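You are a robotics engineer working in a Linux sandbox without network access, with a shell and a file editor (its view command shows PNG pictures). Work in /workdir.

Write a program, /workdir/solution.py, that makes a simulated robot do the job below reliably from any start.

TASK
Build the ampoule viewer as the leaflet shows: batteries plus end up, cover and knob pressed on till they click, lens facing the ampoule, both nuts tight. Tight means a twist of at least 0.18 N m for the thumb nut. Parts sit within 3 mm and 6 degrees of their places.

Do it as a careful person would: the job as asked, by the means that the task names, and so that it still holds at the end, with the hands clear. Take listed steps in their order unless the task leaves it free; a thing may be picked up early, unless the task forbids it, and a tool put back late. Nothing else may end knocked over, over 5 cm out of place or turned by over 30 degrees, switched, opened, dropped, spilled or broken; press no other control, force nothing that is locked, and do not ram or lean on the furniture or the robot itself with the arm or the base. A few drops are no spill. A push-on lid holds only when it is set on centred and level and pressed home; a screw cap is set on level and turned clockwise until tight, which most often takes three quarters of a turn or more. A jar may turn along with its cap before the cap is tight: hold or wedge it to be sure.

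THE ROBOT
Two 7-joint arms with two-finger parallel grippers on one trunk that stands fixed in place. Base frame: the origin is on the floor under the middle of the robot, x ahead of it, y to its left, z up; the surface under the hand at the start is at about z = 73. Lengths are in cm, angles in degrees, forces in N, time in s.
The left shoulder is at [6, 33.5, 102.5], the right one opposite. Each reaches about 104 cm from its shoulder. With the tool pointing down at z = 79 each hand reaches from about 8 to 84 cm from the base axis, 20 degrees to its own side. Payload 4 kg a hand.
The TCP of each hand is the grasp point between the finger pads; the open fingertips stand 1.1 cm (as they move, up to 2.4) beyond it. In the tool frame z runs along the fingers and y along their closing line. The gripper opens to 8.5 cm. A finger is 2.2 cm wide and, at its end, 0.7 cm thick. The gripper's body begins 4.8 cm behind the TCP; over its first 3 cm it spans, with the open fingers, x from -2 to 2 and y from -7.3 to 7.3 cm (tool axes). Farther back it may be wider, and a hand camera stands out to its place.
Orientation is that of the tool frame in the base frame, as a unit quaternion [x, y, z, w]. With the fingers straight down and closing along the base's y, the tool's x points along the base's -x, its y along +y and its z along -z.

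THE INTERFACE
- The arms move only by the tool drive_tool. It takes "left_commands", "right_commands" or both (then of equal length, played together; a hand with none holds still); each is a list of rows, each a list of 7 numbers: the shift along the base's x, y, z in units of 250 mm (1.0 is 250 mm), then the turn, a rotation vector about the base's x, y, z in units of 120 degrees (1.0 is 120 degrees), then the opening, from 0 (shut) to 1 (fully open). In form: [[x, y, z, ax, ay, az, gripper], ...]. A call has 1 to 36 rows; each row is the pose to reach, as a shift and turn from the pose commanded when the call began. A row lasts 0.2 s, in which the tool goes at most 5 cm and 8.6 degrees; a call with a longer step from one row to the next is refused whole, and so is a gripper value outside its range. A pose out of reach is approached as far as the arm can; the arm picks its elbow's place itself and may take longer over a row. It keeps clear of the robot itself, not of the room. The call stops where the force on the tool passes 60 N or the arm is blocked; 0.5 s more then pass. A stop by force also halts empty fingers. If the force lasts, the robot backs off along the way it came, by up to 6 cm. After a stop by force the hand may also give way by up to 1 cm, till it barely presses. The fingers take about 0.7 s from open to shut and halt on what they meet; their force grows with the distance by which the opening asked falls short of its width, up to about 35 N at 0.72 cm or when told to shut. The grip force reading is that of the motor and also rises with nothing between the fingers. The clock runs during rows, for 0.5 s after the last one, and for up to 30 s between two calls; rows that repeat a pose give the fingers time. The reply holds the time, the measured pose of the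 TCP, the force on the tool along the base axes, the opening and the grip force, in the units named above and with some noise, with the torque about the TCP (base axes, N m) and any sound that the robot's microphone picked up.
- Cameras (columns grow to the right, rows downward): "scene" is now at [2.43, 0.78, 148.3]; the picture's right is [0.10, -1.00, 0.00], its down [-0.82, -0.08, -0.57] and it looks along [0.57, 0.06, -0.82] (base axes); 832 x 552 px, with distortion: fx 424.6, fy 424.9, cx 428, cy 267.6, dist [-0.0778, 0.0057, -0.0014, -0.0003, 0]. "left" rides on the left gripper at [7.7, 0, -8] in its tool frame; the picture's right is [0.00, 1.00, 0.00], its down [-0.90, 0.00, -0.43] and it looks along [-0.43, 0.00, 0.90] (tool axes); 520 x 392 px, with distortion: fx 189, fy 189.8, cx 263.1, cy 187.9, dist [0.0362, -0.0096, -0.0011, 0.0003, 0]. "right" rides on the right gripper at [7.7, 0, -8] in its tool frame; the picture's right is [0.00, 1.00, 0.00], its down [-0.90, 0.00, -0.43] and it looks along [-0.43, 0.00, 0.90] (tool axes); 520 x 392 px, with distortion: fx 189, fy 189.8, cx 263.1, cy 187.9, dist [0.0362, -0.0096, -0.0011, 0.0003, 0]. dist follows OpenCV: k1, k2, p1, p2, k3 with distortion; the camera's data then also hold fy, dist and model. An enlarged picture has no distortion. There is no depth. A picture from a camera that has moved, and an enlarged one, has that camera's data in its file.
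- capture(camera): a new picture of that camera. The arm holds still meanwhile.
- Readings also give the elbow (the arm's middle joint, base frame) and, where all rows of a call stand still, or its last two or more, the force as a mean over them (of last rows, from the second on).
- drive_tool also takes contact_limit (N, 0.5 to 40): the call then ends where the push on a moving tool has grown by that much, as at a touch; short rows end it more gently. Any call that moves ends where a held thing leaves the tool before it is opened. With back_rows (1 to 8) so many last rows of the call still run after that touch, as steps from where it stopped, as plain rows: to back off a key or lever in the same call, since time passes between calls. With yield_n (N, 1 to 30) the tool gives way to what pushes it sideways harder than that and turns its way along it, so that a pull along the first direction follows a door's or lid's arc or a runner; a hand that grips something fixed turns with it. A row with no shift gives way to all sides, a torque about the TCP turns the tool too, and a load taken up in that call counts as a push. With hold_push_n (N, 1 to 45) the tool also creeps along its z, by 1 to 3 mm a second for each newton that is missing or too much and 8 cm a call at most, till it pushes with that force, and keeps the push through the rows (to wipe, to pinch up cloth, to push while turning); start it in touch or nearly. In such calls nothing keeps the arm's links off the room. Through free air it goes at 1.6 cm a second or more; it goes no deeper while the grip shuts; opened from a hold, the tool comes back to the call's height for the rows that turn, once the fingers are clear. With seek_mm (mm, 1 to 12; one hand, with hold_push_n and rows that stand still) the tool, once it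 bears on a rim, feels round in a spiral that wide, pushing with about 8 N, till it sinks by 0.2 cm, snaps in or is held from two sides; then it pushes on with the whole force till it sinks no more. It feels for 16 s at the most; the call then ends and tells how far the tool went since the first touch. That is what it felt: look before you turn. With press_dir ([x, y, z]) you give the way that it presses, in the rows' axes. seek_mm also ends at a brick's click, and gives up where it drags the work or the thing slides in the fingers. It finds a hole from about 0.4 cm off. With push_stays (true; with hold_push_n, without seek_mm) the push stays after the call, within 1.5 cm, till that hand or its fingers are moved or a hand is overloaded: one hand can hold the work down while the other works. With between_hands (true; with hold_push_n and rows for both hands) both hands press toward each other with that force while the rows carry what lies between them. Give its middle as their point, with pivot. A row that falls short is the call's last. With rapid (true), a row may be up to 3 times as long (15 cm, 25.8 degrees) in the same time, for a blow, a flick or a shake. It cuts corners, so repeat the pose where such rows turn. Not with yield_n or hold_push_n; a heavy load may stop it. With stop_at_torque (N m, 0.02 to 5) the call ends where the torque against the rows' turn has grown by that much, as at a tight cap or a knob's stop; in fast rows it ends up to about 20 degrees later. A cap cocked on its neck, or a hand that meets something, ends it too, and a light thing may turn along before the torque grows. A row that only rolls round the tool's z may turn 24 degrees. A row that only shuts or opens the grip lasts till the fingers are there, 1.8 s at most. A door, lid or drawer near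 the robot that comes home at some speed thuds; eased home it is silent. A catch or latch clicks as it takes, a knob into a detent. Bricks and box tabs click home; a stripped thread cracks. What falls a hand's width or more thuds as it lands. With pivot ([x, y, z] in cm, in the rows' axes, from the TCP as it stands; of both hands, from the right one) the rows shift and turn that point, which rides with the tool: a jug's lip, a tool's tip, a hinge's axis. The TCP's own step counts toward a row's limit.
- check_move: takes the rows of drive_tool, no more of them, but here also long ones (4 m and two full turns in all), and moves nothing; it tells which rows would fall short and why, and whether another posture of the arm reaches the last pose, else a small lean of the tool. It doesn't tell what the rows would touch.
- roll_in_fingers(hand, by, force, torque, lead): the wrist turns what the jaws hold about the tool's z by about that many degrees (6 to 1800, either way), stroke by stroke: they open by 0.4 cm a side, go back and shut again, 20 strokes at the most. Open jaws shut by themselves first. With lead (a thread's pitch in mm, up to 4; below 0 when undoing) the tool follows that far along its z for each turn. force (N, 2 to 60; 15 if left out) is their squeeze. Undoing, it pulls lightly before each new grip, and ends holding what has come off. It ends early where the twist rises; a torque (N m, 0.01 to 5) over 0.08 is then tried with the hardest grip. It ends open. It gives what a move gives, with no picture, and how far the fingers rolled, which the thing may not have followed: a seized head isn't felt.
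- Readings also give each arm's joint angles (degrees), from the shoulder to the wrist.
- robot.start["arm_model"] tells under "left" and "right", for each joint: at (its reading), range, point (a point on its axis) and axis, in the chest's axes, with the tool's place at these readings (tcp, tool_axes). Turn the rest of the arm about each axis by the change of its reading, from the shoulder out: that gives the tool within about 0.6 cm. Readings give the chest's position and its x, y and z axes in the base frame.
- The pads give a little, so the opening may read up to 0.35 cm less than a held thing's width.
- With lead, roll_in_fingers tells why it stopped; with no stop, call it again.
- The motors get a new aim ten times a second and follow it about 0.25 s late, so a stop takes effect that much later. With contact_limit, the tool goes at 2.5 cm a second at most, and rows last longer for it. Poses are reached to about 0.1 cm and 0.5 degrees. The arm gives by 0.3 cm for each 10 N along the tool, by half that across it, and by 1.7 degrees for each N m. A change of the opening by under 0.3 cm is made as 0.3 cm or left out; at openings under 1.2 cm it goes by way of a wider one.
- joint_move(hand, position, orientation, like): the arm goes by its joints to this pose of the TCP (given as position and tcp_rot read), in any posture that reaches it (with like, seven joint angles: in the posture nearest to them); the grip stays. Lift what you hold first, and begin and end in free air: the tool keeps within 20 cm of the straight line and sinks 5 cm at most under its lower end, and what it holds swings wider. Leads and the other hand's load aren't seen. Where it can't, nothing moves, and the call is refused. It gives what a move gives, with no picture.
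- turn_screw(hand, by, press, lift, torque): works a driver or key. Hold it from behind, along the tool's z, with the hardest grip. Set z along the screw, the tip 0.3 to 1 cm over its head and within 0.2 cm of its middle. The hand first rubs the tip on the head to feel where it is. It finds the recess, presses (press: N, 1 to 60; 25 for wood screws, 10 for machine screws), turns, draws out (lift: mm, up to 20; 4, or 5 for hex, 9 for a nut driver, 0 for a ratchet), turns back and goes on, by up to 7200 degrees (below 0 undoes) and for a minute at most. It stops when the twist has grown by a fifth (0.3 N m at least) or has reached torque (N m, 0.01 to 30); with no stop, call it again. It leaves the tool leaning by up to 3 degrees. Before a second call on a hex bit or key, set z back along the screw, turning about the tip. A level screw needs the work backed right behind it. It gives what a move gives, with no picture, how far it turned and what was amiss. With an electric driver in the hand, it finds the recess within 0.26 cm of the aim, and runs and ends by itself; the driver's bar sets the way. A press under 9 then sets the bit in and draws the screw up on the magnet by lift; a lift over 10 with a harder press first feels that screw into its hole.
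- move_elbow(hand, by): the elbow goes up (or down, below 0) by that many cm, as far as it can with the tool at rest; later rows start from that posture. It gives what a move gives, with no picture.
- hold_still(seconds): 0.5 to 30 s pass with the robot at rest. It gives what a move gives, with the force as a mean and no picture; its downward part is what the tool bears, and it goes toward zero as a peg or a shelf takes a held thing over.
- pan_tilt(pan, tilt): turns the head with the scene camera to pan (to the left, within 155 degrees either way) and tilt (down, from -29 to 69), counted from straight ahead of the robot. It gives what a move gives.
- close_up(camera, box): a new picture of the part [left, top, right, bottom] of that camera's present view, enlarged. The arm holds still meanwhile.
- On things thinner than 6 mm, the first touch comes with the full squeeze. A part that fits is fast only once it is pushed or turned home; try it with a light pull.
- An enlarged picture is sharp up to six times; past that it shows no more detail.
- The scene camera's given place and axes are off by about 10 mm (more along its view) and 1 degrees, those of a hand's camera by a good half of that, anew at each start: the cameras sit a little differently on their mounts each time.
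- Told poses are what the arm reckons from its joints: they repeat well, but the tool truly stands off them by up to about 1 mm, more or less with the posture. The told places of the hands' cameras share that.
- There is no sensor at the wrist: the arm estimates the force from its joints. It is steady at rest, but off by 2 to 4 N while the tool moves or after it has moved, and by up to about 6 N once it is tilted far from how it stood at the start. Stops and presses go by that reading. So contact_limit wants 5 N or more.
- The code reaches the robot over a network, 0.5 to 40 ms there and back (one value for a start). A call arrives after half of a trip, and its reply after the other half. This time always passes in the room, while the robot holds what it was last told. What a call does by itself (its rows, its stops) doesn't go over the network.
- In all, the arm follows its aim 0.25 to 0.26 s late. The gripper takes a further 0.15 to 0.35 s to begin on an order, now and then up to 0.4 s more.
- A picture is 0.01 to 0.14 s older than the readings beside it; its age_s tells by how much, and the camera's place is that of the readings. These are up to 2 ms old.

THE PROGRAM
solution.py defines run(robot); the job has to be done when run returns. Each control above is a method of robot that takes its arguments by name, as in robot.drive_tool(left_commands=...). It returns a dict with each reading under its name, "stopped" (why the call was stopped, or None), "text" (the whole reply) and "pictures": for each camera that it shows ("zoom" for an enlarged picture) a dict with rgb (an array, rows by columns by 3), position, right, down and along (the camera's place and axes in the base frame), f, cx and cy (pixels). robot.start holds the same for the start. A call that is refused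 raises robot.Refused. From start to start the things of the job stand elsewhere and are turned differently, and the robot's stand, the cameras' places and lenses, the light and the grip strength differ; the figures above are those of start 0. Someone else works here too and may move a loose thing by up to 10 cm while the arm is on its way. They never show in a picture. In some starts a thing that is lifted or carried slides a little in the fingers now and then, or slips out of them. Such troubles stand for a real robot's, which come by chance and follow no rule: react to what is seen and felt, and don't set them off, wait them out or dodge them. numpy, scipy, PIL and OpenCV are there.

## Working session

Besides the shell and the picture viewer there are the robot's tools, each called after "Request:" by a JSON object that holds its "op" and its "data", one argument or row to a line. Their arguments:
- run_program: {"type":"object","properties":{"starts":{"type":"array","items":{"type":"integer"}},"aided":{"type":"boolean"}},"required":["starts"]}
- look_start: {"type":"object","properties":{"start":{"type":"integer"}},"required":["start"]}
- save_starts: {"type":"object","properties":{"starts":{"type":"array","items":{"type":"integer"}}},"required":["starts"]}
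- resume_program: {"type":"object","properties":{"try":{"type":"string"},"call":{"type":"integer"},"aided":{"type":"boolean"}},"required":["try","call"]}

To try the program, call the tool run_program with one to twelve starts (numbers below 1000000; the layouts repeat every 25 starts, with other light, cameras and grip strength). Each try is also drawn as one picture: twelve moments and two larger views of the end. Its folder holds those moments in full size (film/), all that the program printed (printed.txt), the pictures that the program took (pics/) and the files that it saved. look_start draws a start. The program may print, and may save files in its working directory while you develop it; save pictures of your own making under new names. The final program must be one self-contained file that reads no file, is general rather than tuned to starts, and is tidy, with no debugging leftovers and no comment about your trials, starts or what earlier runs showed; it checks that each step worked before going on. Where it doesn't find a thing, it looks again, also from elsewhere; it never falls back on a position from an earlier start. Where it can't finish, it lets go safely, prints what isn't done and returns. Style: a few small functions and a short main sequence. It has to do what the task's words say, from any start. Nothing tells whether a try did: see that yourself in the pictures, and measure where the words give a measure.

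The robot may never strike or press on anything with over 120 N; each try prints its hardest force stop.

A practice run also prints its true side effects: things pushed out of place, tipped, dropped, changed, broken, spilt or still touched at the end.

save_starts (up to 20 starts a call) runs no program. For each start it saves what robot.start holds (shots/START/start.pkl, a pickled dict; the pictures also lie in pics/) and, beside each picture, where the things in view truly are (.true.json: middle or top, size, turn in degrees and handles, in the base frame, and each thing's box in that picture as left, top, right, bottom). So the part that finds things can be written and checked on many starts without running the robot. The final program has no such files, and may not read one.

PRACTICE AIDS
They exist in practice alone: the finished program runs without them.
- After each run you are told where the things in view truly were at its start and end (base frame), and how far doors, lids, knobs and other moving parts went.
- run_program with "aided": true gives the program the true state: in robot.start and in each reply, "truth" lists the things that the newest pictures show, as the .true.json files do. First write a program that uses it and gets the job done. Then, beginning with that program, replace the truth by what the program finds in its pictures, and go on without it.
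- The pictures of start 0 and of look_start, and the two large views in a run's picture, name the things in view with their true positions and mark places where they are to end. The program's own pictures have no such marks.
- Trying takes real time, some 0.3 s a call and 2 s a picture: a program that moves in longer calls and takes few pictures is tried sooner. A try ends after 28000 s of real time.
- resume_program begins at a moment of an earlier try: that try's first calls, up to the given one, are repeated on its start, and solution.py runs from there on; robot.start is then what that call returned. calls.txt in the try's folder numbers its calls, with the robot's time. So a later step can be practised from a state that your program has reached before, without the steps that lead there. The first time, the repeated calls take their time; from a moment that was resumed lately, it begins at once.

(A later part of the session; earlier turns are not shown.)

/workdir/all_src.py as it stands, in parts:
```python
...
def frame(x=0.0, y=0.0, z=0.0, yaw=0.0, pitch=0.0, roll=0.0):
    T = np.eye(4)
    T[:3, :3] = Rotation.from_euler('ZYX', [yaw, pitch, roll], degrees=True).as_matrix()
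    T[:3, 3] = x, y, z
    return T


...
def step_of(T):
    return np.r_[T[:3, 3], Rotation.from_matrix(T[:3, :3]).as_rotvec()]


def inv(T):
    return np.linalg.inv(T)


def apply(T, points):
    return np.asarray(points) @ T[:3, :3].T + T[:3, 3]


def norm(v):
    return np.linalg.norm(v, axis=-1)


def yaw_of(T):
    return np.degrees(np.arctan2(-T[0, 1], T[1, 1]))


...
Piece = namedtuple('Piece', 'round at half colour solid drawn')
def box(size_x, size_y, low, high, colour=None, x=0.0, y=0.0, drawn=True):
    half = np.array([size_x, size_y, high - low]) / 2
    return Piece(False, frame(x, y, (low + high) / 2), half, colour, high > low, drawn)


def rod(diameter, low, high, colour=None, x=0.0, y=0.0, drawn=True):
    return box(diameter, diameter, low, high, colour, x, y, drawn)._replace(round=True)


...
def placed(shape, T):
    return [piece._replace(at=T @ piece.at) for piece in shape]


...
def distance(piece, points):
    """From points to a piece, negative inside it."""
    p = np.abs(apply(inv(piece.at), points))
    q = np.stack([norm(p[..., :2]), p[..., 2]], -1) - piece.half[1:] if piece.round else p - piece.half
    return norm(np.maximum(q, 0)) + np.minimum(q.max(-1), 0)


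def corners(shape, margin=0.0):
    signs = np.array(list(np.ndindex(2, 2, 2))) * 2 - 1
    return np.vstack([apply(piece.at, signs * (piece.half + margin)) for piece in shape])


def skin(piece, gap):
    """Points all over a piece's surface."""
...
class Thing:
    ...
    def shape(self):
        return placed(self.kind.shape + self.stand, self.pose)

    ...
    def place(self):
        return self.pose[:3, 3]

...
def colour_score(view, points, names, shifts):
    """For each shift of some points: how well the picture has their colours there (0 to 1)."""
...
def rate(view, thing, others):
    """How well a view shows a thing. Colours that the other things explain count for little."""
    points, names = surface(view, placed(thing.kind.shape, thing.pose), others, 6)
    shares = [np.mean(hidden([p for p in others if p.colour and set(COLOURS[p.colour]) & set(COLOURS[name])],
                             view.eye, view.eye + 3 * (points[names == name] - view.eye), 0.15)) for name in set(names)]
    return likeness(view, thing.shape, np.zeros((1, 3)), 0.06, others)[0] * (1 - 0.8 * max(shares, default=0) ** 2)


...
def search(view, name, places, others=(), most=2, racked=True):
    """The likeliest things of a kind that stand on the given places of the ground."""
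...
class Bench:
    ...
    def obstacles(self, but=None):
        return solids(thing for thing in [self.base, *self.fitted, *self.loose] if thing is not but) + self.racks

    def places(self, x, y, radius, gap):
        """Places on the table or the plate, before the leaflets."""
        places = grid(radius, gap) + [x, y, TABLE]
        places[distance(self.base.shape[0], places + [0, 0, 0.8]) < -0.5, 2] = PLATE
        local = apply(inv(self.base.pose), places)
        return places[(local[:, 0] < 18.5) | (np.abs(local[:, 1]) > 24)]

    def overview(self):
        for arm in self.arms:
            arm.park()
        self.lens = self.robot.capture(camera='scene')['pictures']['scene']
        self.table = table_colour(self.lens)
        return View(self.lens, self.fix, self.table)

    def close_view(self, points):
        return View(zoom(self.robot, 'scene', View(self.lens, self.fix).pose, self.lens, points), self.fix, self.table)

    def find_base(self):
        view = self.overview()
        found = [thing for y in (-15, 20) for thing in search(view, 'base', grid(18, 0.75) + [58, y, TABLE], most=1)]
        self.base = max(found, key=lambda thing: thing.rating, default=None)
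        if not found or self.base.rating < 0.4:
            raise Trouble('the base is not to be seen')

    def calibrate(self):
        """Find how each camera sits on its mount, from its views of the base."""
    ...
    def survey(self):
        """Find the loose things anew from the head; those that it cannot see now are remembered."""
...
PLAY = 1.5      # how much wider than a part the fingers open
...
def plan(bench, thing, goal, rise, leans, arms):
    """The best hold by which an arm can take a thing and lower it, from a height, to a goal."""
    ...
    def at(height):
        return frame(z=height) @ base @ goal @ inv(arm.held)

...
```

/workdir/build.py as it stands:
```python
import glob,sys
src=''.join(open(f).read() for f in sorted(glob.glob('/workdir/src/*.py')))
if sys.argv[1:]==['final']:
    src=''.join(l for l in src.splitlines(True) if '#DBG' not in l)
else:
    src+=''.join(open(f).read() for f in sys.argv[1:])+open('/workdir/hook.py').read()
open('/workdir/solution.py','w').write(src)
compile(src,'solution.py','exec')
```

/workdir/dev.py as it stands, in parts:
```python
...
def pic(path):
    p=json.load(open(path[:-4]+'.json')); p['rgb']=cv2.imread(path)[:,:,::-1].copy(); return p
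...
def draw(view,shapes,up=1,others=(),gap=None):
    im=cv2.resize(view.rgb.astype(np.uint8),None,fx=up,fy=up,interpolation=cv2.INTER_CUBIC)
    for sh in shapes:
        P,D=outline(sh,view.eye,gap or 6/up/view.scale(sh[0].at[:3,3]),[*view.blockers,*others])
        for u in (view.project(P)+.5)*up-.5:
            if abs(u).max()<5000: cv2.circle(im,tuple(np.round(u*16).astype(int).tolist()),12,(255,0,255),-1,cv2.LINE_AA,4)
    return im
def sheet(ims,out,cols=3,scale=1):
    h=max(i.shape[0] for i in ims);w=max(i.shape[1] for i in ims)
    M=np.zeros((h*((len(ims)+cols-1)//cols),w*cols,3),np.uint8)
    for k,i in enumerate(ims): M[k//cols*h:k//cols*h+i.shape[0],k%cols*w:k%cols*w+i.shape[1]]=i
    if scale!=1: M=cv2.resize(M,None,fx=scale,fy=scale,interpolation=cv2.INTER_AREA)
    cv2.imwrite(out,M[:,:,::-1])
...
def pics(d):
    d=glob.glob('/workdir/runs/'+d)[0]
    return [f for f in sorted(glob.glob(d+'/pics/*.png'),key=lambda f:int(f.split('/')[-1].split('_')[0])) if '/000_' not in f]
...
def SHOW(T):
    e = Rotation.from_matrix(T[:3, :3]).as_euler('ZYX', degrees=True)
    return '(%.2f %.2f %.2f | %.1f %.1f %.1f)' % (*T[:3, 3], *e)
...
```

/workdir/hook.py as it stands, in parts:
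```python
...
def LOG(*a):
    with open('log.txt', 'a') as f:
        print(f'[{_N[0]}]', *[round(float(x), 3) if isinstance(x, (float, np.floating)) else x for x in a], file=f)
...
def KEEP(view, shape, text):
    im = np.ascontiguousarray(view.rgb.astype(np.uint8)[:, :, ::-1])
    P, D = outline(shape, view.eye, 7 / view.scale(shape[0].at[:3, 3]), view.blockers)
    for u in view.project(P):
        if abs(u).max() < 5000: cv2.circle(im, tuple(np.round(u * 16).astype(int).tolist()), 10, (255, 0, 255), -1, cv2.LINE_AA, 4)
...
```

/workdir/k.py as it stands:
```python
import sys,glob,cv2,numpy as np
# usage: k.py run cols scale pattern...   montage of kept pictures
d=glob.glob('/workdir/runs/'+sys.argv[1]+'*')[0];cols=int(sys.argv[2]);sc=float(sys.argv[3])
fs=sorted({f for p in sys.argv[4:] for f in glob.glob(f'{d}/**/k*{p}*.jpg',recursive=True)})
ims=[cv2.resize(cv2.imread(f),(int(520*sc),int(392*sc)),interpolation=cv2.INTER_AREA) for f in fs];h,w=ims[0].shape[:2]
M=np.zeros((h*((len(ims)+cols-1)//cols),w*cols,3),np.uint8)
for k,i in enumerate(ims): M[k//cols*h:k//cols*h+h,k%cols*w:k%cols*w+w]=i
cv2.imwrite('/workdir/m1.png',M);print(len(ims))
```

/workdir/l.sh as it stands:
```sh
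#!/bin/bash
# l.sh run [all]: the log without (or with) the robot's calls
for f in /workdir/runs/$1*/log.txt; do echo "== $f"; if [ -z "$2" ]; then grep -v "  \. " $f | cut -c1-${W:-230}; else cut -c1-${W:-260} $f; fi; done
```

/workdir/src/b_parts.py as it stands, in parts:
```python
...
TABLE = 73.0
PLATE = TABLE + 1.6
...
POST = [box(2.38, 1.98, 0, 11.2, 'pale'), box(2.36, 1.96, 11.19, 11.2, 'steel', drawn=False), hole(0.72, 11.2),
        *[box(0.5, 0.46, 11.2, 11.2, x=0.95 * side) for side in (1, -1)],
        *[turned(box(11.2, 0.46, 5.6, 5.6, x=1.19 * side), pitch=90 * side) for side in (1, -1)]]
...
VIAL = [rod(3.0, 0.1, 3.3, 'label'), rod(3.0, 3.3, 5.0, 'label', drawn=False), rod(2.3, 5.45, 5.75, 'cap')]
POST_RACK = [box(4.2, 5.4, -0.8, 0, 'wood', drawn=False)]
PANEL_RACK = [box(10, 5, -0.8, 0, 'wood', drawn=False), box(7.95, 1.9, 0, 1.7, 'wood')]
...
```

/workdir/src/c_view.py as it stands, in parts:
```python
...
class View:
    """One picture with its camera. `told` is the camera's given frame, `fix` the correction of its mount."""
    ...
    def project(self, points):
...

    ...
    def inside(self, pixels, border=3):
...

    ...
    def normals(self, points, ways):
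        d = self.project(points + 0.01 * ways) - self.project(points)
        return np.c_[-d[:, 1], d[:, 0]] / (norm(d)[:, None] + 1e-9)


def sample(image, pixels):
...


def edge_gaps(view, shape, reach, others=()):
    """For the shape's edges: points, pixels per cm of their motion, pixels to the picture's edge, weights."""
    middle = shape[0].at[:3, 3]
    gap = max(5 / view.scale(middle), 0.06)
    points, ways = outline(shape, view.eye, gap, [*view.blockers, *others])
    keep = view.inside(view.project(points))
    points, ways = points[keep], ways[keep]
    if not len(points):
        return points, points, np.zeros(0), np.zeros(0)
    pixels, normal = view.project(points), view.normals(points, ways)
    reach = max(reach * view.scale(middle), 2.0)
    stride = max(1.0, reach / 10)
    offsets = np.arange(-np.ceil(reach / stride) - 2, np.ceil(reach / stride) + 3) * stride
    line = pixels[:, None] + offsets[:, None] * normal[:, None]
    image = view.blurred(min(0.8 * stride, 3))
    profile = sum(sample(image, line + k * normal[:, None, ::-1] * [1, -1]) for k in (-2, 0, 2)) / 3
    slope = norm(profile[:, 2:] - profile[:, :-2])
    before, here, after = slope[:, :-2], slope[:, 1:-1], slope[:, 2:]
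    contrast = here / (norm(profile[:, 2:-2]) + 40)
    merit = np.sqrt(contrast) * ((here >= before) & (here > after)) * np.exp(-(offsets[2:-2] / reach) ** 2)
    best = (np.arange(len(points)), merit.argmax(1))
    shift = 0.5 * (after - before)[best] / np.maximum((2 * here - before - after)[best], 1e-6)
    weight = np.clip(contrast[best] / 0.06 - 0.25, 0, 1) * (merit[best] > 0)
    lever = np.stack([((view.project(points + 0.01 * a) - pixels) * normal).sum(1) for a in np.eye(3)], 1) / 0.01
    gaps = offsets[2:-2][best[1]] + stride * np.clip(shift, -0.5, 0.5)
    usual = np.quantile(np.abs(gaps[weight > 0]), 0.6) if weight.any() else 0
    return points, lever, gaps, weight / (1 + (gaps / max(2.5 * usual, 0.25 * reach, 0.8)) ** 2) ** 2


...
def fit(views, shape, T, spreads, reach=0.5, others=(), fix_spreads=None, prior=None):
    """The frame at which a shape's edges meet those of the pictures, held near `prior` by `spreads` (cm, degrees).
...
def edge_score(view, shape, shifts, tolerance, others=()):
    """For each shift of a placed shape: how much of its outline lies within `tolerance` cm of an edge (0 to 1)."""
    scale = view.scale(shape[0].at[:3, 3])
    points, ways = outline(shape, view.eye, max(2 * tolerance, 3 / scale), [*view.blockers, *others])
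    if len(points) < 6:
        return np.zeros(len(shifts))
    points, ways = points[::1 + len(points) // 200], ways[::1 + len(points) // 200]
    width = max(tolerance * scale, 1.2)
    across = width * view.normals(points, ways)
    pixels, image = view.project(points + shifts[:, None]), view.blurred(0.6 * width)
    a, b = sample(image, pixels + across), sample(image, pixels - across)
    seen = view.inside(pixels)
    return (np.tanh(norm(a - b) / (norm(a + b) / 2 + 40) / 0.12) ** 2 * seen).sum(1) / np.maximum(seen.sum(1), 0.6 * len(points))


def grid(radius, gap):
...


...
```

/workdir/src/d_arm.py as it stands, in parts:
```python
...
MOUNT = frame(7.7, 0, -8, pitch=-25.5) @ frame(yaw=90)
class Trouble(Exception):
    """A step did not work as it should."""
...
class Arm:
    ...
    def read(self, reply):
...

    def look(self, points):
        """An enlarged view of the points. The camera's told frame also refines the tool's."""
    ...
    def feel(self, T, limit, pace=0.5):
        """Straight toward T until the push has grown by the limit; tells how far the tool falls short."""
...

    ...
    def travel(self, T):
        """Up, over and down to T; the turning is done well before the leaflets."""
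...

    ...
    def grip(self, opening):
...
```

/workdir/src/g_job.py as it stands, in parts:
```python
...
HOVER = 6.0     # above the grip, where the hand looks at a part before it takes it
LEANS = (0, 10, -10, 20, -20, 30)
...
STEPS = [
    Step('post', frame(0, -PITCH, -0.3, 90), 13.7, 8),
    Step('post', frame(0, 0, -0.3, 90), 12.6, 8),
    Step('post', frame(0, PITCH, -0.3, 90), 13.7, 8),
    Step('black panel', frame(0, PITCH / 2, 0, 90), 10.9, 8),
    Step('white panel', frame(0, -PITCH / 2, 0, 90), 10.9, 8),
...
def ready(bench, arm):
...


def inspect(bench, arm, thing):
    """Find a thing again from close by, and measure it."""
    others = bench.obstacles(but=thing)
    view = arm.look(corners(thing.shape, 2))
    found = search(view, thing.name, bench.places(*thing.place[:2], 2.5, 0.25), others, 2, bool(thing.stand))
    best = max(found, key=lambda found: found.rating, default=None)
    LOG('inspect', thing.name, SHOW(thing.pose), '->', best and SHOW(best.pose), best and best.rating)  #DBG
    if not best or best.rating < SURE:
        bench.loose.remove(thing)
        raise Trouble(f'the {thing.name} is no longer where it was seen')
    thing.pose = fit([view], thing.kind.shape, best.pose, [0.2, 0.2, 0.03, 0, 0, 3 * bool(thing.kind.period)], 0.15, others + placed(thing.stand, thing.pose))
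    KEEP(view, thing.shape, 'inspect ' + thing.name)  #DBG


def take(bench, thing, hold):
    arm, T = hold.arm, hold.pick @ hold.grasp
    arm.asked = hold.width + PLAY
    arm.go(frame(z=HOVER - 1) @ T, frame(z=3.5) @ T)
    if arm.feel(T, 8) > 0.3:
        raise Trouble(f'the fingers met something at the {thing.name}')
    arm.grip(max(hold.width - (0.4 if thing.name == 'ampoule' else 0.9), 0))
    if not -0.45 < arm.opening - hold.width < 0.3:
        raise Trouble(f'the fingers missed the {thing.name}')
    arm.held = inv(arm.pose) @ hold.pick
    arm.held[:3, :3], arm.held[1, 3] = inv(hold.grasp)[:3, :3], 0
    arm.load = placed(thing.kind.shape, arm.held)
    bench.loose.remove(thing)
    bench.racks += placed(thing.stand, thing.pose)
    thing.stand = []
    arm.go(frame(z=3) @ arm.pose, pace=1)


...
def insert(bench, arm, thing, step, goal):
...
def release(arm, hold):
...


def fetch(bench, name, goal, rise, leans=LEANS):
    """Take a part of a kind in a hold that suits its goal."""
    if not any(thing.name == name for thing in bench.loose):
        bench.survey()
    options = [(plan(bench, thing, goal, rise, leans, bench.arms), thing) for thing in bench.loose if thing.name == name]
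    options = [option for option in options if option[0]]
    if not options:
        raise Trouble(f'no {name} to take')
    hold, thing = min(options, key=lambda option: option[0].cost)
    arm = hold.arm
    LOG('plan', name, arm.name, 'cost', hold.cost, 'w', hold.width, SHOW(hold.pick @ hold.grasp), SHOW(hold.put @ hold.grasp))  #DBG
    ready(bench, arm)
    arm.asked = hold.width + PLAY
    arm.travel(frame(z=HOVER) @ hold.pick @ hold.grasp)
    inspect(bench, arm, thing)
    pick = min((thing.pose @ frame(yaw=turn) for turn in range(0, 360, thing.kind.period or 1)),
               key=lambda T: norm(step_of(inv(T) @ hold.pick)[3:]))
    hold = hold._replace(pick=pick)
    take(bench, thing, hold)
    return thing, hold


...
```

```bash
cd /workdir && ./l.sh 010 | tail -52; grep "  \. " runs/010_start1/log.txt | sed -n '11,24p' | cut -c1-220; rm -f m1.png; python3 k.py 010 5 0.6 ''
```

```text
== /workdir/runs/010_start1/log.txt
[10] calib left (-0.61 -0.06 -0.56 | -0.0 -0.4 -0.2) (58.82 2.64 74.58 | 0.3 0.1 0.0) [0.73, 0.76, 0.8]
[17] calib right (-0.48 0.30 0.06 | 0.0 0.2 0.2) (58.82 2.75 74.59 | -0.0 0.0 0.1) [0.71, 0.7, 0.76]
[18] scene fix (0.40 -0.25 -0.89 | 1.1 -0.7 -0.6)
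[25] survey bar 66.8,30.4,73.0 -89 r49; black panel 70.6,10.5,73.8 88 r85; white panel 70.3,-2.6,73.8 90 r62; post 56.7,33.7,73.8 103 r79; post 57.9,28.3,73.8 104 r71; post 59.2,22.8,73.8 103 r60; block 40.4,-24.2,73.0 82 r71; cov
[25] plan post left cost 2.201 w 1.98 (56.60 33.95 85.00 | -76.7 -10.0 -180.0) (58.82 -8.03 85.48 | -90.0 -9.9 180.0)
[27] inspect post (56.65 33.72 73.80 | 103.3 -0.0 -0.0) -> (56.60 33.85 73.80 | 100.9 0.0 0.0) 0.617
[33] sight post slid (0.30 0.01 -0.26 | -0.2 0.9 0.1) base (-0.10 -0.05 0.02 | -0.0 0.0 -0.0) edges 0.512
[35] sight post slid (0.05 -0.00 -0.06 | -0.1 -0.2 0.0) base (-0.08 -0.08 -0.01 | -0.0 0.0 -0.0) edges 0.511
[36] aim error (0.00 -0.01 13.89 | 0.2 -0.1 -0.0)
[37] stopped at (-0.01 -0.00 0.27 | -0.1 0.1 -0.0)
[40] SEATED post (-0.01 0.13 -0.25 | -0.4 0.6 0.0) rate 0.582
[40] plan post left cost 0.908 w 1.98 (57.94 28.27 84.83 | -75.8 -0.0 -180.0) (58.82 2.74 85.31 | -90.0 0.1 180.0)
[42] inspect post (57.94 28.27 73.80 | 104.2 0.0 -0.0) -> (57.91 28.15 73.80 | 103.4 -0.0 -0.0) 0.51
[48] sight post slid (0.02 0.00 -0.00 | -0.0 0.2 0.3) base (-0.00 -0.05 -0.00 | 0.0 -0.0 -0.0) edges 0.632
[50] sight post slid (0.00 0.00 -0.00 | 0.0 -0.0 -0.0) base (0.02 -0.03 -0.01 | 0.0 -0.0 -0.0) edges 0.628
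[51] aim error (-0.02 -0.03 12.80 | -0.2 0.1 -0.1)
[52] stopped at (-0.00 -0.03 -0.12 | -0.2 -0.1 -0.1)
[55] SEATED post (-0.03 0.00 -0.16 | -0.3 -0.1 -0.0) rate 0.519
[55] plan post left cost 0.892 w 1.98 (59.24 22.82 84.83 | -76.7 0.0 -180.0) (58.82 13.74 85.33 | -90.0 0.1 180.0)
[57] inspect post (59.24 22.82 73.80 | 103.3 -0.0 -0.0) -> (59.22 22.68 73.80 | 104.0 0.0 0.0) 0.663
[63] sight post slid (-0.05 -0.01 0.06 | 0.1 0.2 -0.2) base (0.06 -0.09 0.00 | 0.0 0.0 -0.0) edges 0.722
[65] sight post slid (-0.01 -0.00 0.01 | 0.0 0.0 0.0) base (0.08 -0.08 0.01 | 0.0 0.0 0.0) edges 0.716
[66] aim error (0.06 0.06 14.00 | 0.1 -0.1 -0.0)
[67] stopped at (-0.02 -0.01 -0.13 | -0.0 0.1 0.1)
[70] SEATED post (-0.09 -0.08 -0.20 | -0.2 0.3 -0.0) rate 0.544
[70] plan black panel left cost 0.079 w 0.3 (70.60 10.51 84.34 | -91.6 -0.0 180.0) (58.82 8.24 85.13 | -90.0 0.1 180.0)
[72] inspect black panel (70.60 10.51 73.80 | 88.4 0.0 0.0) -> (70.67 10.38 73.80 | 91.1 -0.0 -0.0) 0.406
[78] sight black panel slid (-0.05 -0.00 0.01 | -0.3 -1.2 -0.0) base (0.06 -0.05 -0.01 | -0.0 -0.0 -0.0) edges 0.876
[80] sight black panel slid (-0.03 0.00 -0.01 | -0.1 0.1 -0.0) base (0.03 -0.08 -0.01 | 0.0 -0.0 -0.0) edges 0.888
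[81] aim error (0.04 -0.08 11.14 | 0.3 -0.3 0.0)
[82] stopped at (0.06 0.01 0.01 | -0.2 -0.3 0.0)
[85] SEATED black panel (-0.01 -0.03 0.66 | -0.2 -0.2 0.0) rate 0.391
[85] plan white panel right cost 1.339 w 0.3 (70.34 -2.88 84.51 | 90.2 -10.0 180.0) (58.82 -2.99 85.29 | 90.0 -10.1 -180.0)
[88] inspect white panel (70.34 -2.65 73.80 | 90.2 -0.0 -0.0) -> (69.87 -3.71 73.80 | 75.0 -0.0 -0.0) 0.193
[88] py(robot))
    ~~~~^^^^^^^^^^^^^
  File "solution.py", line 992, in run
    install(bench, step)
    ~~~~~~~^^^^^^^^^^^^^
  File "solution.py", line 973, in install
    thing, hold = fetch(bench, step.name, bench.base.pose @ step.seat, step.entry + 1, (0,) if step.name == 'nut' else LEANS)
                  ~~~~~^^^^^^^^^^^^^^^^^^^^^^^^^^^^^^^^^^^^^^^^^^^^^^^^^^^^^^^^^^^^^^^^^^^^^^^^^^^^^^^^^^^^^^^^^^^^^^^^^^^^^^
  File "solution.py", line 964, in fetch
    inspect(bench, arm, thing)
    ~~~~~~~^^^^^^^^^^^^^^^^^^^
  File "solution.py", line 882, in inspect
    raise Trouble(f'the {thing.name} is no longer where it was seen')
<run_path>.Trouble: the white panel is no longer where it was seen

[88] real time 274.14 cpu 51.625
[26]   . drive l  15r t 77.9 [56.69, 33.85, 90.95] F [-0.7, -1.1, 2.4] w 3.44 0.2 j7 96.6  
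[28]   . drive l  4r t 80.2 [56.46, 34.0, 88.43] F [-0.8, -1.9, 2.1] w 3.44 0.1 j7 100.6  
[29]   . drive l {'contact_limit': 8} 8r t 82.3 [56.5, 33.97, 84.87] F [-0.1, -0.4, 2.4] w 3.44 0.1 j7 102.1  
[30]   . drive l  4r t 84.2 [56.5, 33.98, 84.89] F [0.0, -0.2, 2.5] w 1.99 29.4 j7 102.1  
[31]   . drive l  5r t 85.7 [56.54, 33.95, 87.94] F [-0.1, -1.3, -1.0] w 1.99 29.6 j7 100.3  
[32]   . drive l  21r t 90.5 [58.82, -8.25, 99.87] F [-0.3, 1.1, 1.4] w 1.99 30.0 j7 58.4  
[34]   . drive l  3r t 91.8 [58.79, -7.99, 99.11] F [-0.8, -1.1, 0.6] w 1.99 30.5 j7 58.4  
[36]   . drive l  2r t 93.1 [58.8, -8.02, 98.93] F [-0.3, -1.0, 0.5] w 1.99 29.7 j7 58.5  
[37]   . drive l {'contact_limit': 8} 29r t 99.6 [58.77, -8.0, 85.3] F [1.8, -0.9, 3.1] w 1.99 30.1 j7 63.2 stopped in row 29 (left hand): the force on the tool changed by as much as was asked; the commanded pose now lie
[38]   . drive l  4r t 101.3 [58.73, -8.02, 85.29] F [0.6, -0.6, 2.5] w 3.04 0.0 j7 63.1  
[39]   . drive l  5r t 102.8 [58.73, -7.96, 89.77] F [-0.2, -0.9, 0.0] w 3.04 0.2 j7 61.8  
[41]   . drive l  16r t 106.9 [57.88, 28.11, 90.77] F [-0.9, 0.4, 1.4] w 3.53 0.1 j7 79.1  
[43]   . drive l  4r t 109.1 [57.93, 28.07, 88.28] F [0.8, -0.9, 1.9] w 3.53 0.2 j7 79.9  
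[44]   . drive l {'contact_limit': 8} 8r t 111.2 [57.84, 28.06, 84.69] F [-1.5, -2.1, 1.6] w 3.53 0.1 j7 79.9  
16
```

View /workdir/m1.png

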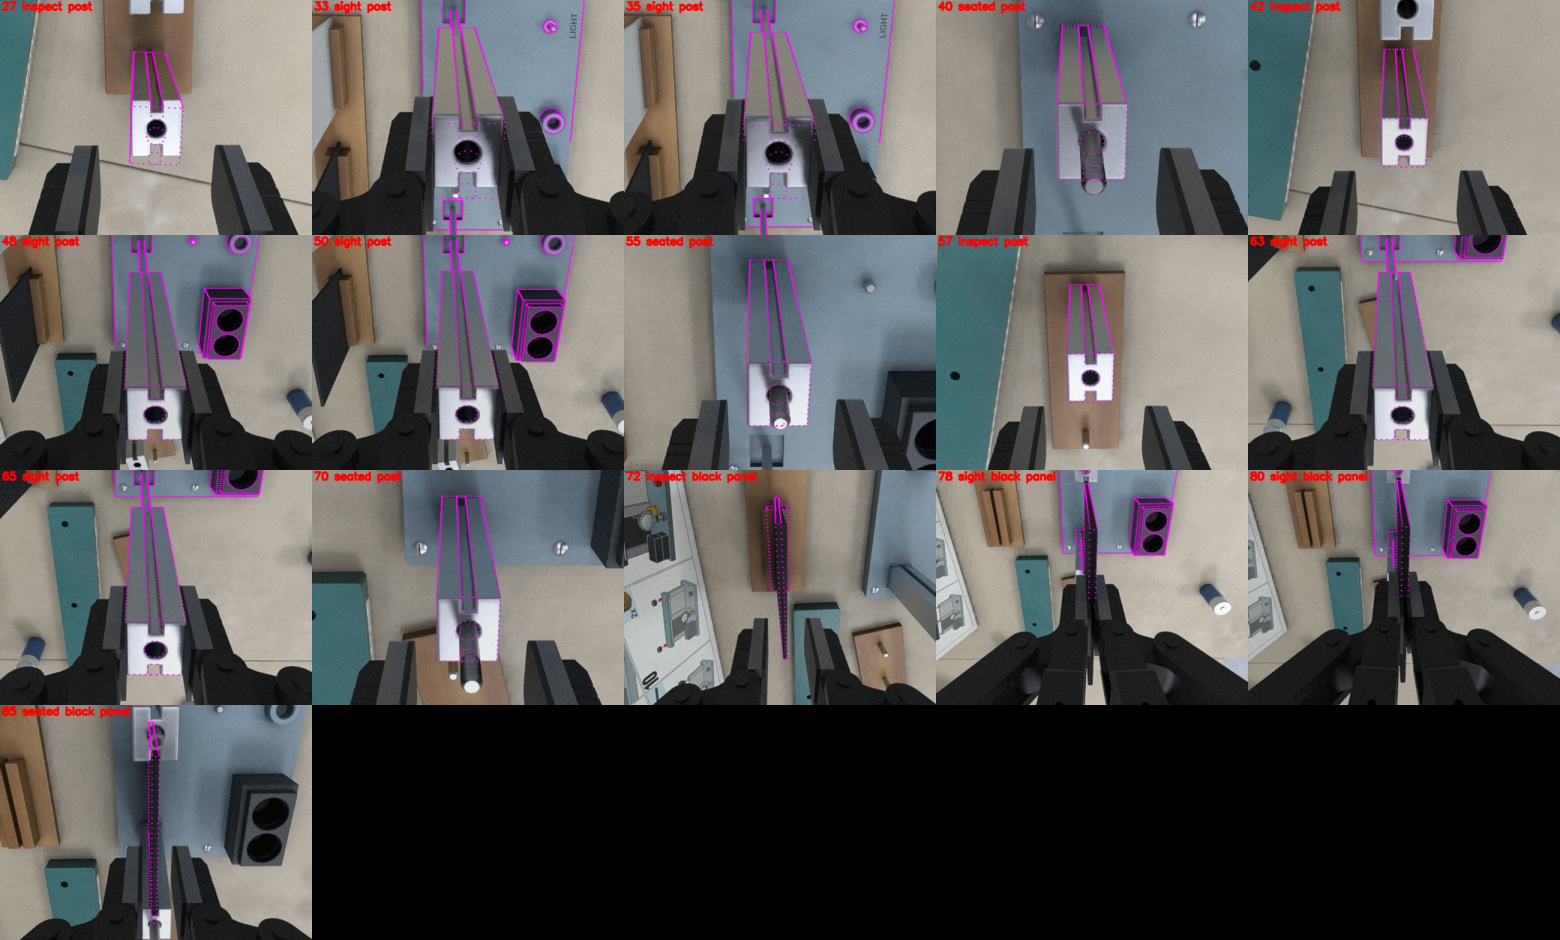

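```bash
cd /workdir && cat >> dev.py <<'E'
def kept(run,n):
    d=pickle.load(open(glob.glob(f'/workdir/runs/{run}*/k{n:03d}.pkl')[0],'rb'));T=d['told']
    v=View(dict(right=T[:3,0],down=T[:3,1],along=T[:3,2],position=T[:3,3],f=d['f'],cx=d['centre'][0],cy=d['centre'][1],rgb=d['rgb']),inv(T)@d['pose'],d['table'],4)
    v.blockers=[Piece(*p) for p in d['blockers']];return v,[Piece(*p) for p in d['shape']]
E
python3 - <<'E'
exec(open('/workdir/dev.py').read())
v,sh=kept('010',27);T=sh[0].at@inv(POST[0].at);print(SHOW(T));z=np.zeros((1,3))
ims=[draw(v,[sh])]
print(edge_score(v,placed(POST,T),z,.03))
for dx in (-.3,0,.3):
    U=fit([v],POST,T@frame(dx),[.5,.5,.03,0,0,5],.3);print(SHOW(U),edge_score(v,placed(POST,U),z,.03))
U=fit([v],POST,T@frame(-.3),[.5,.5,.3,2,2,5],.3);print(SHOW(U),edge_score(v,placed(POST,U),z,.03))
ims.append(draw(v,[placed(POST,U)]))
p=pic(pics('010_start1')[-1]);ims.append(p['rgb'])
sheet(ims,'/workdir/m1.png',3)
E
```

```text
(56.60 33.85 73.80 | 100.9 0.0 0.0)
[0.581]
(56.66 33.63 73.76 | 101.8 -0.0 0.0) [0.515]
(56.59 33.85 73.80 | 101.0 0.0 0.0) [0.578]
(56.48 33.98 73.82 | 103.9 0.0 0.0) [0.545]
(56.54 33.81 73.03 | 104.0 0.1 0.0) [0.707]
```

View /workdir/m1.png

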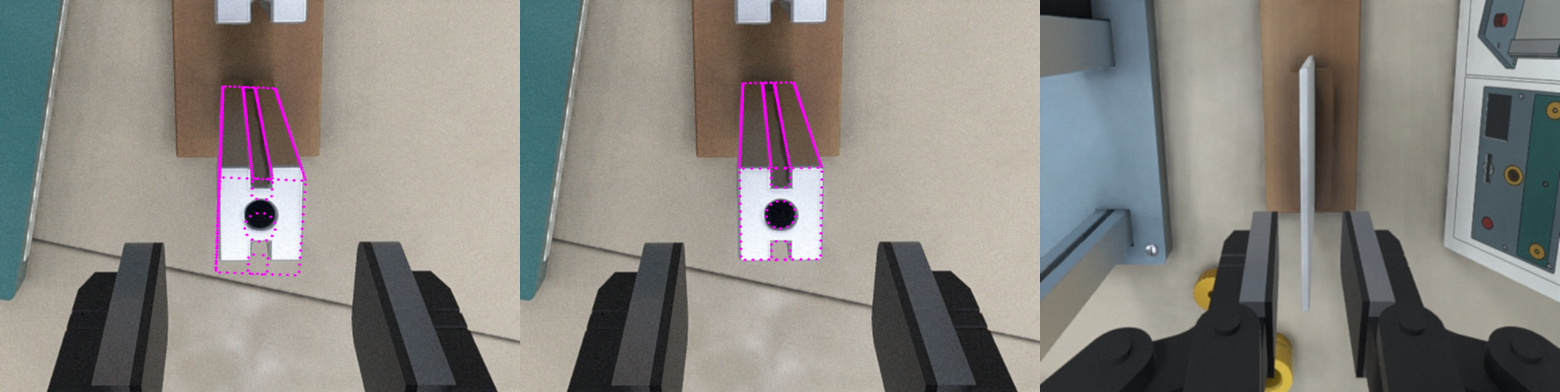

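```bash
cd /workdir && python3 - <<'E'
exec(open('/workdir/dev.py').read())
z=np.zeros((1,3));ims=[]
for n in (27,33,35,40,42,48,57,63):
    v,sh=kept('010',n);T=sh[0].at@inv(POST[0].at);o=[]
    for dx in (-.3,0,.3):
      for dz in (-.7,0):
        U=fit([v],POST,T@frame(dx,0,dz),[.5,.5,.8,3,3,5],.3);o.append((edge_score(v,placed(POST,U),z,.02)[0],U))
    s,U=max(o,key=lambda a:a[0]);tl=v.told@inv(MOUNT)
    print(n,'f',round(v.f),'was',SHOW(T),'best',SHOW(U),round(s,2),'top in tool',apply(inv(tl)@U,[0,0,11.2]),'tool',SHOW(tl))
    if n in(33,40):ims.append(draw(v,[placed(POST,U)]))
sheet(ims,'/workdir/m1.png',3)
for f in pics('010_start1')[14:18]:
    p=json.load(open(f[:-4]+'.json'));print(f[-12:],{k:p[k] for k in ('f','cx','cy','age_s') if k in p})
E
```

```text
27 f 721 was (56.60 33.85 73.80 | 100.9 0.0 0.0) best (56.55 33.79 72.95 | 104.0 0.3 0.0) 0.71 top in tool [-1.155  0.223  6.779] tool (56.74 33.94 91.02 | -76.8 -10.0 -179.9)
33 f 634 was (58.88 -8.79 89.09 | 90.4 0.9 -0.2) best (58.87 -8.70 88.68 | 90.0 -0.0 -0.1) 0.59 top in tool [ 0.542 -0.005  0.159] tool (58.84 -8.15 99.94 | -89.8 -9.9 -179.8)
35 f 618 was (58.83 -8.41 88.35 | 90.5 -0.1 0.0) best (58.82 -8.31 87.88 | 90.4 -0.8 0.1) 0.58 top in tool [0.544 0.    0.151] tool (58.84 -7.91 99.14 | -89.7 -9.1 179.9)
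40 f 896 was (58.75 -8.37 74.03 | 90.0 0.6 0.1) best (58.73 -8.35 73.85 | 90.9 0.7 0.1) 0.67 top in tool [-0.414 -0.012  4.769] tool (58.75 -7.86 89.83 | -90.2 -9.3 179.9)
42 f 632 was (57.89 28.17 73.76 | 103.8 -0.0 -0.0) best (57.83 28.36 73.00 | 104.2 0.8 -0.1) 0.69 top in tool [-0.339  0.052  6.627] tool (57.91 28.20 90.83 | -75.8 -0.1 179.9)
48 f 534 was (58.79 2.64 87.69 | 90.5 0.1 -0.1) best (58.79 2.64 87.70 | 90.5 0.1 -0.1) 0.68 top in tool [ 0.134  0.002 -0.225] tool (58.78 2.79 98.67 | -89.5 0.1 179.8)
57 f 627 was (59.21 22.68 73.80 | 104.1 0.0 0.0) best (59.19 22.69 73.62 | 104.9 0.3 -0.0) 0.67 top in tool [0.039 0.006 5.955] tool (59.19 22.78 90.77 | -76.8 0.0 179.8)
63 f 542 was (58.71 13.62 88.77 | 90.3 0.4 0.2) best (58.72 13.62 88.76 | 90.0 0.4 0.2) 0.76 top in tool [-0.01  -0.011 -0.039] tool (58.74 13.70 99.92 | -89.6 -0.2 -180.0)
031_zoom.png {'f': 1488.3, 'cx': 1094.6, 'cy': 445.6, 'age_s': 0.05}
034_zoom.png {'f': 720.8, 'cx': 220.9, 'cy': 148.0, 'age_s': 0.022}
042_zoom.png {'f': 634.5, 'cx': 217.5, 'cy': 81.0, 'age_s': 0.047}
044_zoom.png {'f': 617.9, 'cx': 217.0, 'cy': 87.3, 'age_s': 0.033}
```

View /workdir/m1.png

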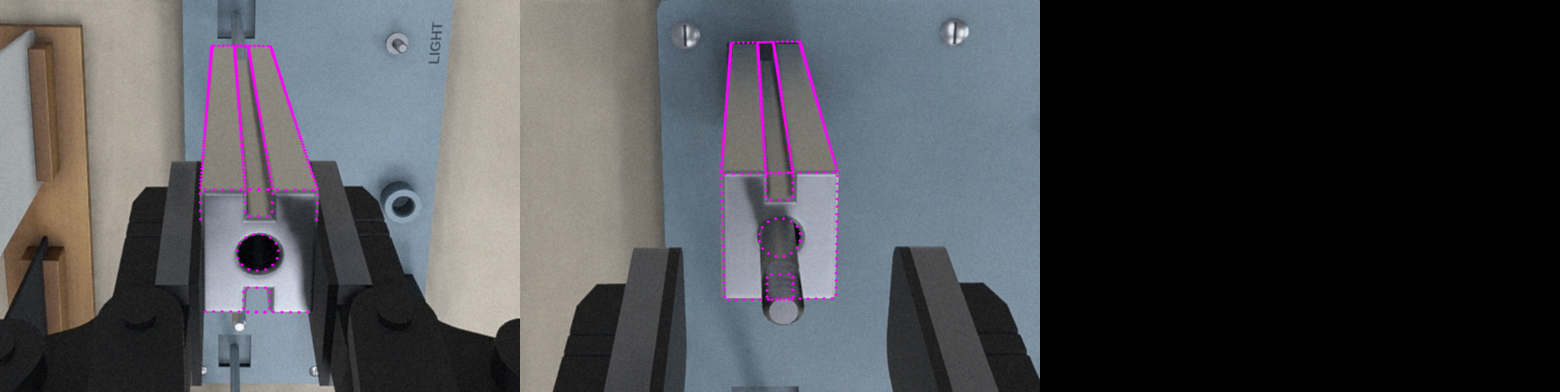

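```bash
cd /workdir && python3 - <<'E'
p='src/c_view.py';s=open(p).read()
s=s.replace('''        d = self.project(points + 0.01 * ways) - self.project(points)
        return np.c_[-d[:, 1], d[:, 0]] / (norm(d)[:, None] + 1e-9)''','''        """The directions across some edges in the picture, and how long each bit of edge looks (up to 1)."""
        d = self.project(points + 0.01 * ways) - self.project(points)
        return np.c_[-d[:, 1], d[:, 0]] / (norm(d)[:, None] + 1e-9), np.minimum(norm(d) / np.quantile(norm(d), 0.9), 1)''')
s=s.replace("pixels, normal = view.project(points), view.normals(points, ways)","pixels, (normal, length) = view.project(points), view.normals(points, ways)")
s=s.replace("weight = np.clip(contrast[best]","weight = length * np.clip(contrast[best]")
s=s.replace('''    across = width * view.normals(points, ways)
''','''    across, length = view.normals(points, ways)
''').replace("a, b = sample(image, pixels + across), sample(image, pixels - across)\n    seen = view.inside(pixels)","a, b = sample(image, pixels + width * across), sample(image, pixels - width * across)\n    seen = view.inside(pixels) * length").replace("np.maximum(seen.sum(1), 0.6 * len(points))","np.maximum(seen.sum(1), 0.6 * length.sum())")
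open(p,'w').write(s)
p='src/b_parts.py';s=open(p).read()
s=s.replace("POST_RACK = [box(4.2, 5.4, -0.8, 0, 'wood', drawn=False)]","POST_RACK = [box(4.2, 5.4, -0.8, 0, 'wood', drawn=False), rod(0.5, 0, 3.5, drawn=False)]")
open(p,'w').write(s)
p='src/g_job.py';s=open(p).read()
s=s.replace("-0.3, 90), 13.7","-0.4, 90), 13.8").replace("-0.3, 90), 12.6","-0.4, 90), 12.7")
a=s.index('def inspect');b=s.index('def take')
s=s[:a]+'''def inspect(bench, arm, thing):
    """Find a thing again from close by, and measure it."""
    others = bench.obstacles(but=thing)
    view = arm.look(corners(placed(thing.kind.shape, thing.pose), 2))
    found = search(view, thing.name, bench.places(*thing.place[:2], 2.5, 0.25), others, 2, bool(thing.stand))
    lean = 2 * bool(thing.stand and thing.name != 'post')
    for option in (thing, *found):
        was = option.pose  #DBG
        option.pose = fit([view], thing.kind.shape, option.pose, [0.2, 0.2, 0.03, lean, lean, 3 * bool(thing.kind.period)],
                          0.3, others + placed(thing.stand, option.pose))
        option.rating = rate(view, option, others) * (1.25 if option is thing else 1)
        LOG('inspect', thing.name, SHOW(was), '->', SHOW(option.pose), option.rating)  #DBG
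    best = max(thing, *found, thing, key=lambda option: option.rating)
    thing.pose = best.pose
    KEEP(view, thing.shape, 'inspect ' + thing.name)  #DBG
    if best.rating < 0.15:
        bench.loose.remove(thing)
        raise Trouble(f'the {thing.name} is no longer where it was seen')


'''+s[b:]
a=s.index('def fetch');
s=s[:a]+'''def fetch(bench, thing, hold):
    arm = hold.arm
    LOG('plan', thing.name, arm.name, 'cost', hold.cost, 'w', hold.width, SHOW(hold.pick @ hold.grasp), SHOW(hold.put @ hold.grasp))  #DBG
    ready(bench, arm)
    arm.asked = hold.width + PLAY
    arm.travel(frame(z=HOVER) @ hold.pick @ hold.grasp)
    inspect(bench, arm, thing)
    pick = min((thing.pose @ frame(yaw=turn) for turn in range(0, 360, thing.kind.period or 1)),
               key=lambda T: norm(step_of(inv(T) @ hold.pick)[3:]))
    take(bench, thing, hold._replace(pick=pick))


def free_spots(bench, thing, yaw):
    """Frames on the bare table before the base at which a thing would stand clear, the best first."""
    view, middle = bench.overview(), bench.base.place - [22, 0, PLATE - TABLE]
    points = np.vstack([skin(piece, 1.5) for piece in placed(thing.kind.shape[:1], frame(yaw=yaw))]) * [1, 1, 0]
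    spots = grid(10, 2) * [1, 2.5, 1] + middle
    bare = colour_score(view, grid(3, 1), np.full(49, 'table'), spots)
    room = np.min([distance(piece, spots[:, None] + points + [0, 0, 1]).min(1) for piece in bench.obstacles(but=thing)], 0)
    merit = np.minimum(room, 7) * bare - 0.08 * norm(spots - middle)
    return [frame(*spots[k], yaw) for k in np.argsort(-merit)[:6] if room[k] > 2]


def set_aside(bench, thing, yaw=0):
    """Move a thing to a free spot that both arms reach."""
    holds = (plan(bench, thing, spot, 2, LEANS, bench.arms) for spot in free_spots(bench, thing, yaw))
    hold = next(filter(None, holds), None)
    if not hold:
        raise Trouble(f'no hand can take the {thing.name}')
    fetch(bench, thing, hold)
    arm = hold.arm
    arm.travel(frame(z=2) @ hold.put @ inv(arm.held))
    arm.feel(frame(z=-0.3) @ hold.put @ inv(arm.held), 6)
    release(arm, hold)
    thing.pose = hold.put
    bench.loose.append(thing)


def install(bench, step):
    if not any(thing.name == step.name for thing in bench.loose):
        bench.survey()
    for thing in [thing for thing in bench.loose if thing.place[2] > PLATE - 0.3]:
        set_aside(bench, thing)
    things = [thing for thing in bench.loose if thing.name == step.name]
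    if not things:
        raise Trouble(f'no {step.name} is to be seen')
    leans = (0,) if step.name == 'nut' else LEANS
    options = [(plan(bench, thing, bench.base.pose @ step.seat, step.entry + 1, leans, bench.arms), thing) for thing in things]
    hold, thing = min(options, key=lambda option: option[0].cost if option[0] else np.inf)
    if not hold:
        set_aside(bench, thing, yaw_of(bench.base.pose @ step.seat))
        hold = plan(bench, thing, bench.base.pose @ step.seat, step.entry + 1, leans, bench.arms)
    fetch(bench, thing, hold)
    arm = hold.arm
    goal = inv(bench.base.pose) @ hold.put
    insert(bench, arm, thing, step, goal)
    release(arm, hold)
    others = bench.obstacles()
    view = arm.look(corners(thing.shape, 1))
    thing.pose = fit([view], thing.kind.shape, thing.pose, [0.03, 0.03, 0.2, 0.5, 0.5, 3 * bool(thing.kind.period)], 0.3, others)
    LOG('SEATED', step.name, SHOW(inv(arm.base @ goal) @ thing.pose), 'rate', rate(view, thing, others))  #DBG
    KEEP(view, thing.shape, 'seated ' + thing.name)  #DBG
    bench.fitted.append(thing)


def run(robot):
    bench = Bench(robot)
    bench.find_base()
    bench.calibrate()
    bench.survey()
    for step in STEPS:
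        for attempt in range(2):
            try:
                install(bench, step)
                break
            except Trouble as trouble:
                LOG('TROUBLE', trouble)  #DBG
                for arm in bench.arms:
                    if arm.load:
                        arm.grip(arm.opening + 2)
                        arm.load = []
                bench.survey()
        if step.name == 'white panel':
            bench.survey()
    bench.overview()
    bench.close_view(corners(bench.base.shape, 2))
'''
open(p,'w').write(s)
E
python3 build.py
```

```text
(no output)
```

Request:
{"op": "run_program", "data": {
  "starts": [1,0,4]
}}

```text
start 1: the program ran to its end; ended at 422 s after 175 calls; force stops 0; side effects: none; picture: runs/011_start1/film.png
truly, at the start (base frame, cm): grooved post middle [56.6, 33.5, 79.4], turned -77.0 degrees; grooved post middle [57.9, 28.0, 79.4], turned -77.0 degrees; grooved post middle [59.2, 22.6, 79.4], turned -77.0 degrees; black panel middle [70.7, 10.3, 79.1], turned -91.0 degrees; white panel middle [70.4, -2.9, 79.1], turned -91.0 degrees; lamp bar middle [66.7, 30.1, 73.8], turned -89.0 degrees; battery middle [73.6, 37.9, 75.5], turned 154.0 degrees; battery middle [37.7, 24.0, 75.5], turned -105.0 degrees; spinner cup middle [68.2, -18.5, 74.4], turned 147.0 degrees; lens stalk middle [63.2, -17.8, 75.0], turned -138.0 degrees; magnifying lens middle [62.5, -29.8, 76.3], turned 99.0 degrees; test ampoule middle [39.6, -30.5, 77.1], turned -98.0 degrees; thumb nut middle [77.4, -24.8, 73.7], turned 57.0 degrees; thumb nut middle [64.6, -13.2, 73.7], turned 95.0 degrees; battery cover middle [33.3, 0.9, 74.4], turned 87.0 degrees; dimmer knob middle [50.3, -22.2, 73.9], turned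 89.0 degrees
truly, at the end (base frame, cm): grooved post middle [58.8, -8.5, 79.8], turned -90.0 degrees; grooved post middle [58.8, 2.5, 79.8], turned -90.0 degrees; grooved post middle [58.7, 13.6, 79.8], turned -90.0 degrees; black panel middle [58.9, 8.0, 76.7], turned -90.0 degrees; white panel middle [58.8, -3.0, 80.0], turned -90.0 degrees; lamp bar middle [66.7, 30.1, 73.8], turned -89.0 degrees; battery middle [49.8, 9.8, 77.3], turned 139.0 degrees; battery middle [49.8, 12.8, 77.3], turned -105.0 degrees; spinner cup middle [68.2, -18.5, 74.4], turned 147.0 degrees; lens stalk middle [63.2, -17.8, 75.0], turned -138.0 degrees; magnifying lens middle [62.5, -29.8, 76.3], turned 99.0 degrees; test ampoule middle [39.6, -30.5, 77.1], turned -98.0 degrees; thumb nut middle [77.4, -24.8, 73.7], turned 57.0 degrees; thumb nut middle [64.6, -13.2, 73.7], turned 95.0 degrees; battery cover middle [33.3, 0.9, 74.4], turned 87.0 degrees; dimmer knob middle [49.8, -7.0, 75.7], turned 104.0 degrees

start 0: the program ran to its end; ended at 954 s after 361 calls; force stops 0; side effects: none; picture: runs/011_start0/film.png
truly, at the start (base frame, cm): grooved post middle [50.3, 37.9, 79.4], turned -92.0 degrees; grooved post middle [50.1, 32.3, 79.4], turned -92.0 degrees; grooved post middle [49.9, 26.7, 79.4], turned -92.0 degrees; black panel middle [69.9, 16.2, 79.1], turned -87.0 degrees; white panel middle [70.6, 3.0, 79.1], turned -87.0 degrees; lamp bar middle [70.5, 44.1, 73.8], turned 19.0 degrees; battery middle [65.9, 29.1, 75.5], turned 66.0 degrees; battery middle [35.6, 32.2, 75.5], turned -1.0 degrees; spinner cup middle [38.1, 3.2, 74.4], turned 62.0 degrees; lens stalk middle [61.6, -25.2, 75.0], turned 159.0 degrees; magnifying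 lens middle [53.9, 9.3, 77.9], turned -17.0 degrees; test ampoule middle [46.3, -21.1, 77.1], turned -69.0 degrees; thumb nut middle [56.6, -9.3, 73.7], turned -14.0 degrees; thumb nut middle [75.7, -7.7, 73.7], turned 14.0 degrees; battery cover middle [61.5, -19.0, 74.4], turned -102.0 degrees; dimmer knob middle [67.5, -24.7, 73.9], turned -51.0 degrees
truly, at the end (base frame, cm): grooved post middle [58.8, -3.5, 79.8], turned -90.0 degrees; grooved post middle [58.8, 7.5, 79.8], turned -91.0 degrees; grooved post middle [58.8, 18.5, 79.8], turned -89.0 degrees; black panel middle [58.8, 13.0, 80.0], turned -90.0 degrees; white panel middle [58.7, 1.9, 79.9], turned -90.0 degrees; lamp bar middle [58.1, 7.5, 86.2], turned -90.0 degrees; battery middle [49.7, 17.8, 77.3], turned 36.0 degrees; battery middle [49.8, 14.8, 77.3], turned -1.0 degrees; spinner cup middle [53.6, 7.5, 76.0], turned 94.0 degrees; lens stalk middle [49.0, 7.5, 76.6], turned -170.0 degrees; magnifying lens middle [49.0, 7.5, 80.7], turned 91.0 degrees; test ampoule middle [53.5, 7.5, 79.4], turned -55.0 degrees; thumb nut middle [58.8, 18.5, 88.1], turned -134.0 degrees; thumb nut middle [58.8, -3.5, 88.1], turned 31.0 degrees; battery cover middle [49.8, 16.3, 78.8], turned -90.0 degrees; dimmer knob middle [49.8, -2.0, 75.7], turned 18.0 degrees

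start 4: the program ran to its end; ended at 1079 s after 355 calls; force stops 0; side effects: none; picture: runs/011_start4/film.png
truly, at the start (base frame, cm): grooved post middle [39.3, 34.8, 79.4], turned -69.0 degrees; grooved post middle [41.3, 29.5, 79.4], turned -69.0 degrees; grooved post middle [43.3, 24.3, 79.4], turned -69.0 degrees; black panel middle [71.9, 9.8, 79.1], turned -97.0 degrees; white panel middle [70.4, -3.3, 79.1], turned -97.0 degrees; lamp bar middle [64.1, 30.6, 73.8], turned -90.0 degrees; battery middle [56.5, 20.8, 75.5], turned 165.0 degrees; battery middle [75.5, 31.4, 75.5], turned 1.0 degrees; spinner cup middle [54.5, -34.6, 74.4], turned 63.0 degrees; lens stalk middle [45.9, -36.2, 75.0], turned -1.0 degrees; magnifying lens middle [65.3, -33.8, 76.3], turned 180.0 degrees; test ampoule middle [43.3, -24.5, 77.1], turned -80.0 degrees; thumb nut middle [60.3, -17.3, 73.7], turned 69.0 degrees; thumb nut middle [38.7, -5.1, 73.7], turned -158.0 degrees; battery cover middle [68.1, -15.1, 74.4], turned -107.0 degrees; dimmer knob middle [36.0, 1.5, 73.9], turned 76.0 degrees
truly, at the end (base frame, cm): grooved post middle [58.8, -8.5, 79.8], turned -90.0 degrees; grooved post middle [58.8, 2.5, 79.8], turned -90.0 degrees; grooved post middle [58.8, 13.5, 79.8], turned -89.0 degrees; black panel middle [58.9, 8.1, 80.0], turned 90.0 degrees; white panel middle [69.0, -3.1, 79.1], turned -101.0 degrees; lamp bar middle [64.1, 30.6, 73.8], turned -90.0 degrees; battery middle [49.8, 12.8, 77.3], turned 151.0 degrees; battery middle [49.8, 9.8, 77.3], turned -4.0 degrees; spinner cup middle [54.5, -34.6, 74.4], turned 63.0 degrees; lens stalk middle [45.9, -36.2, 75.0], turned -1.0 degrees; magnifying lens middle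 [65.3, -33.8, 76.3], turned 180.0 degrees; test ampoule middle [43.3, -24.5, 77.1], turned -80.0 degrees; thumb nut middle [60.3, -17.3, 73.7], turned 69.0 degrees; thumb nut middle [38.7, -5.1, 73.7], turned -158.0 degrees; battery cover middle [49.8, 11.3, 78.8], turned -90.0 degrees; dimmer knob middle [49.8, -7.0, 75.7], turned 109.0 degrees
```

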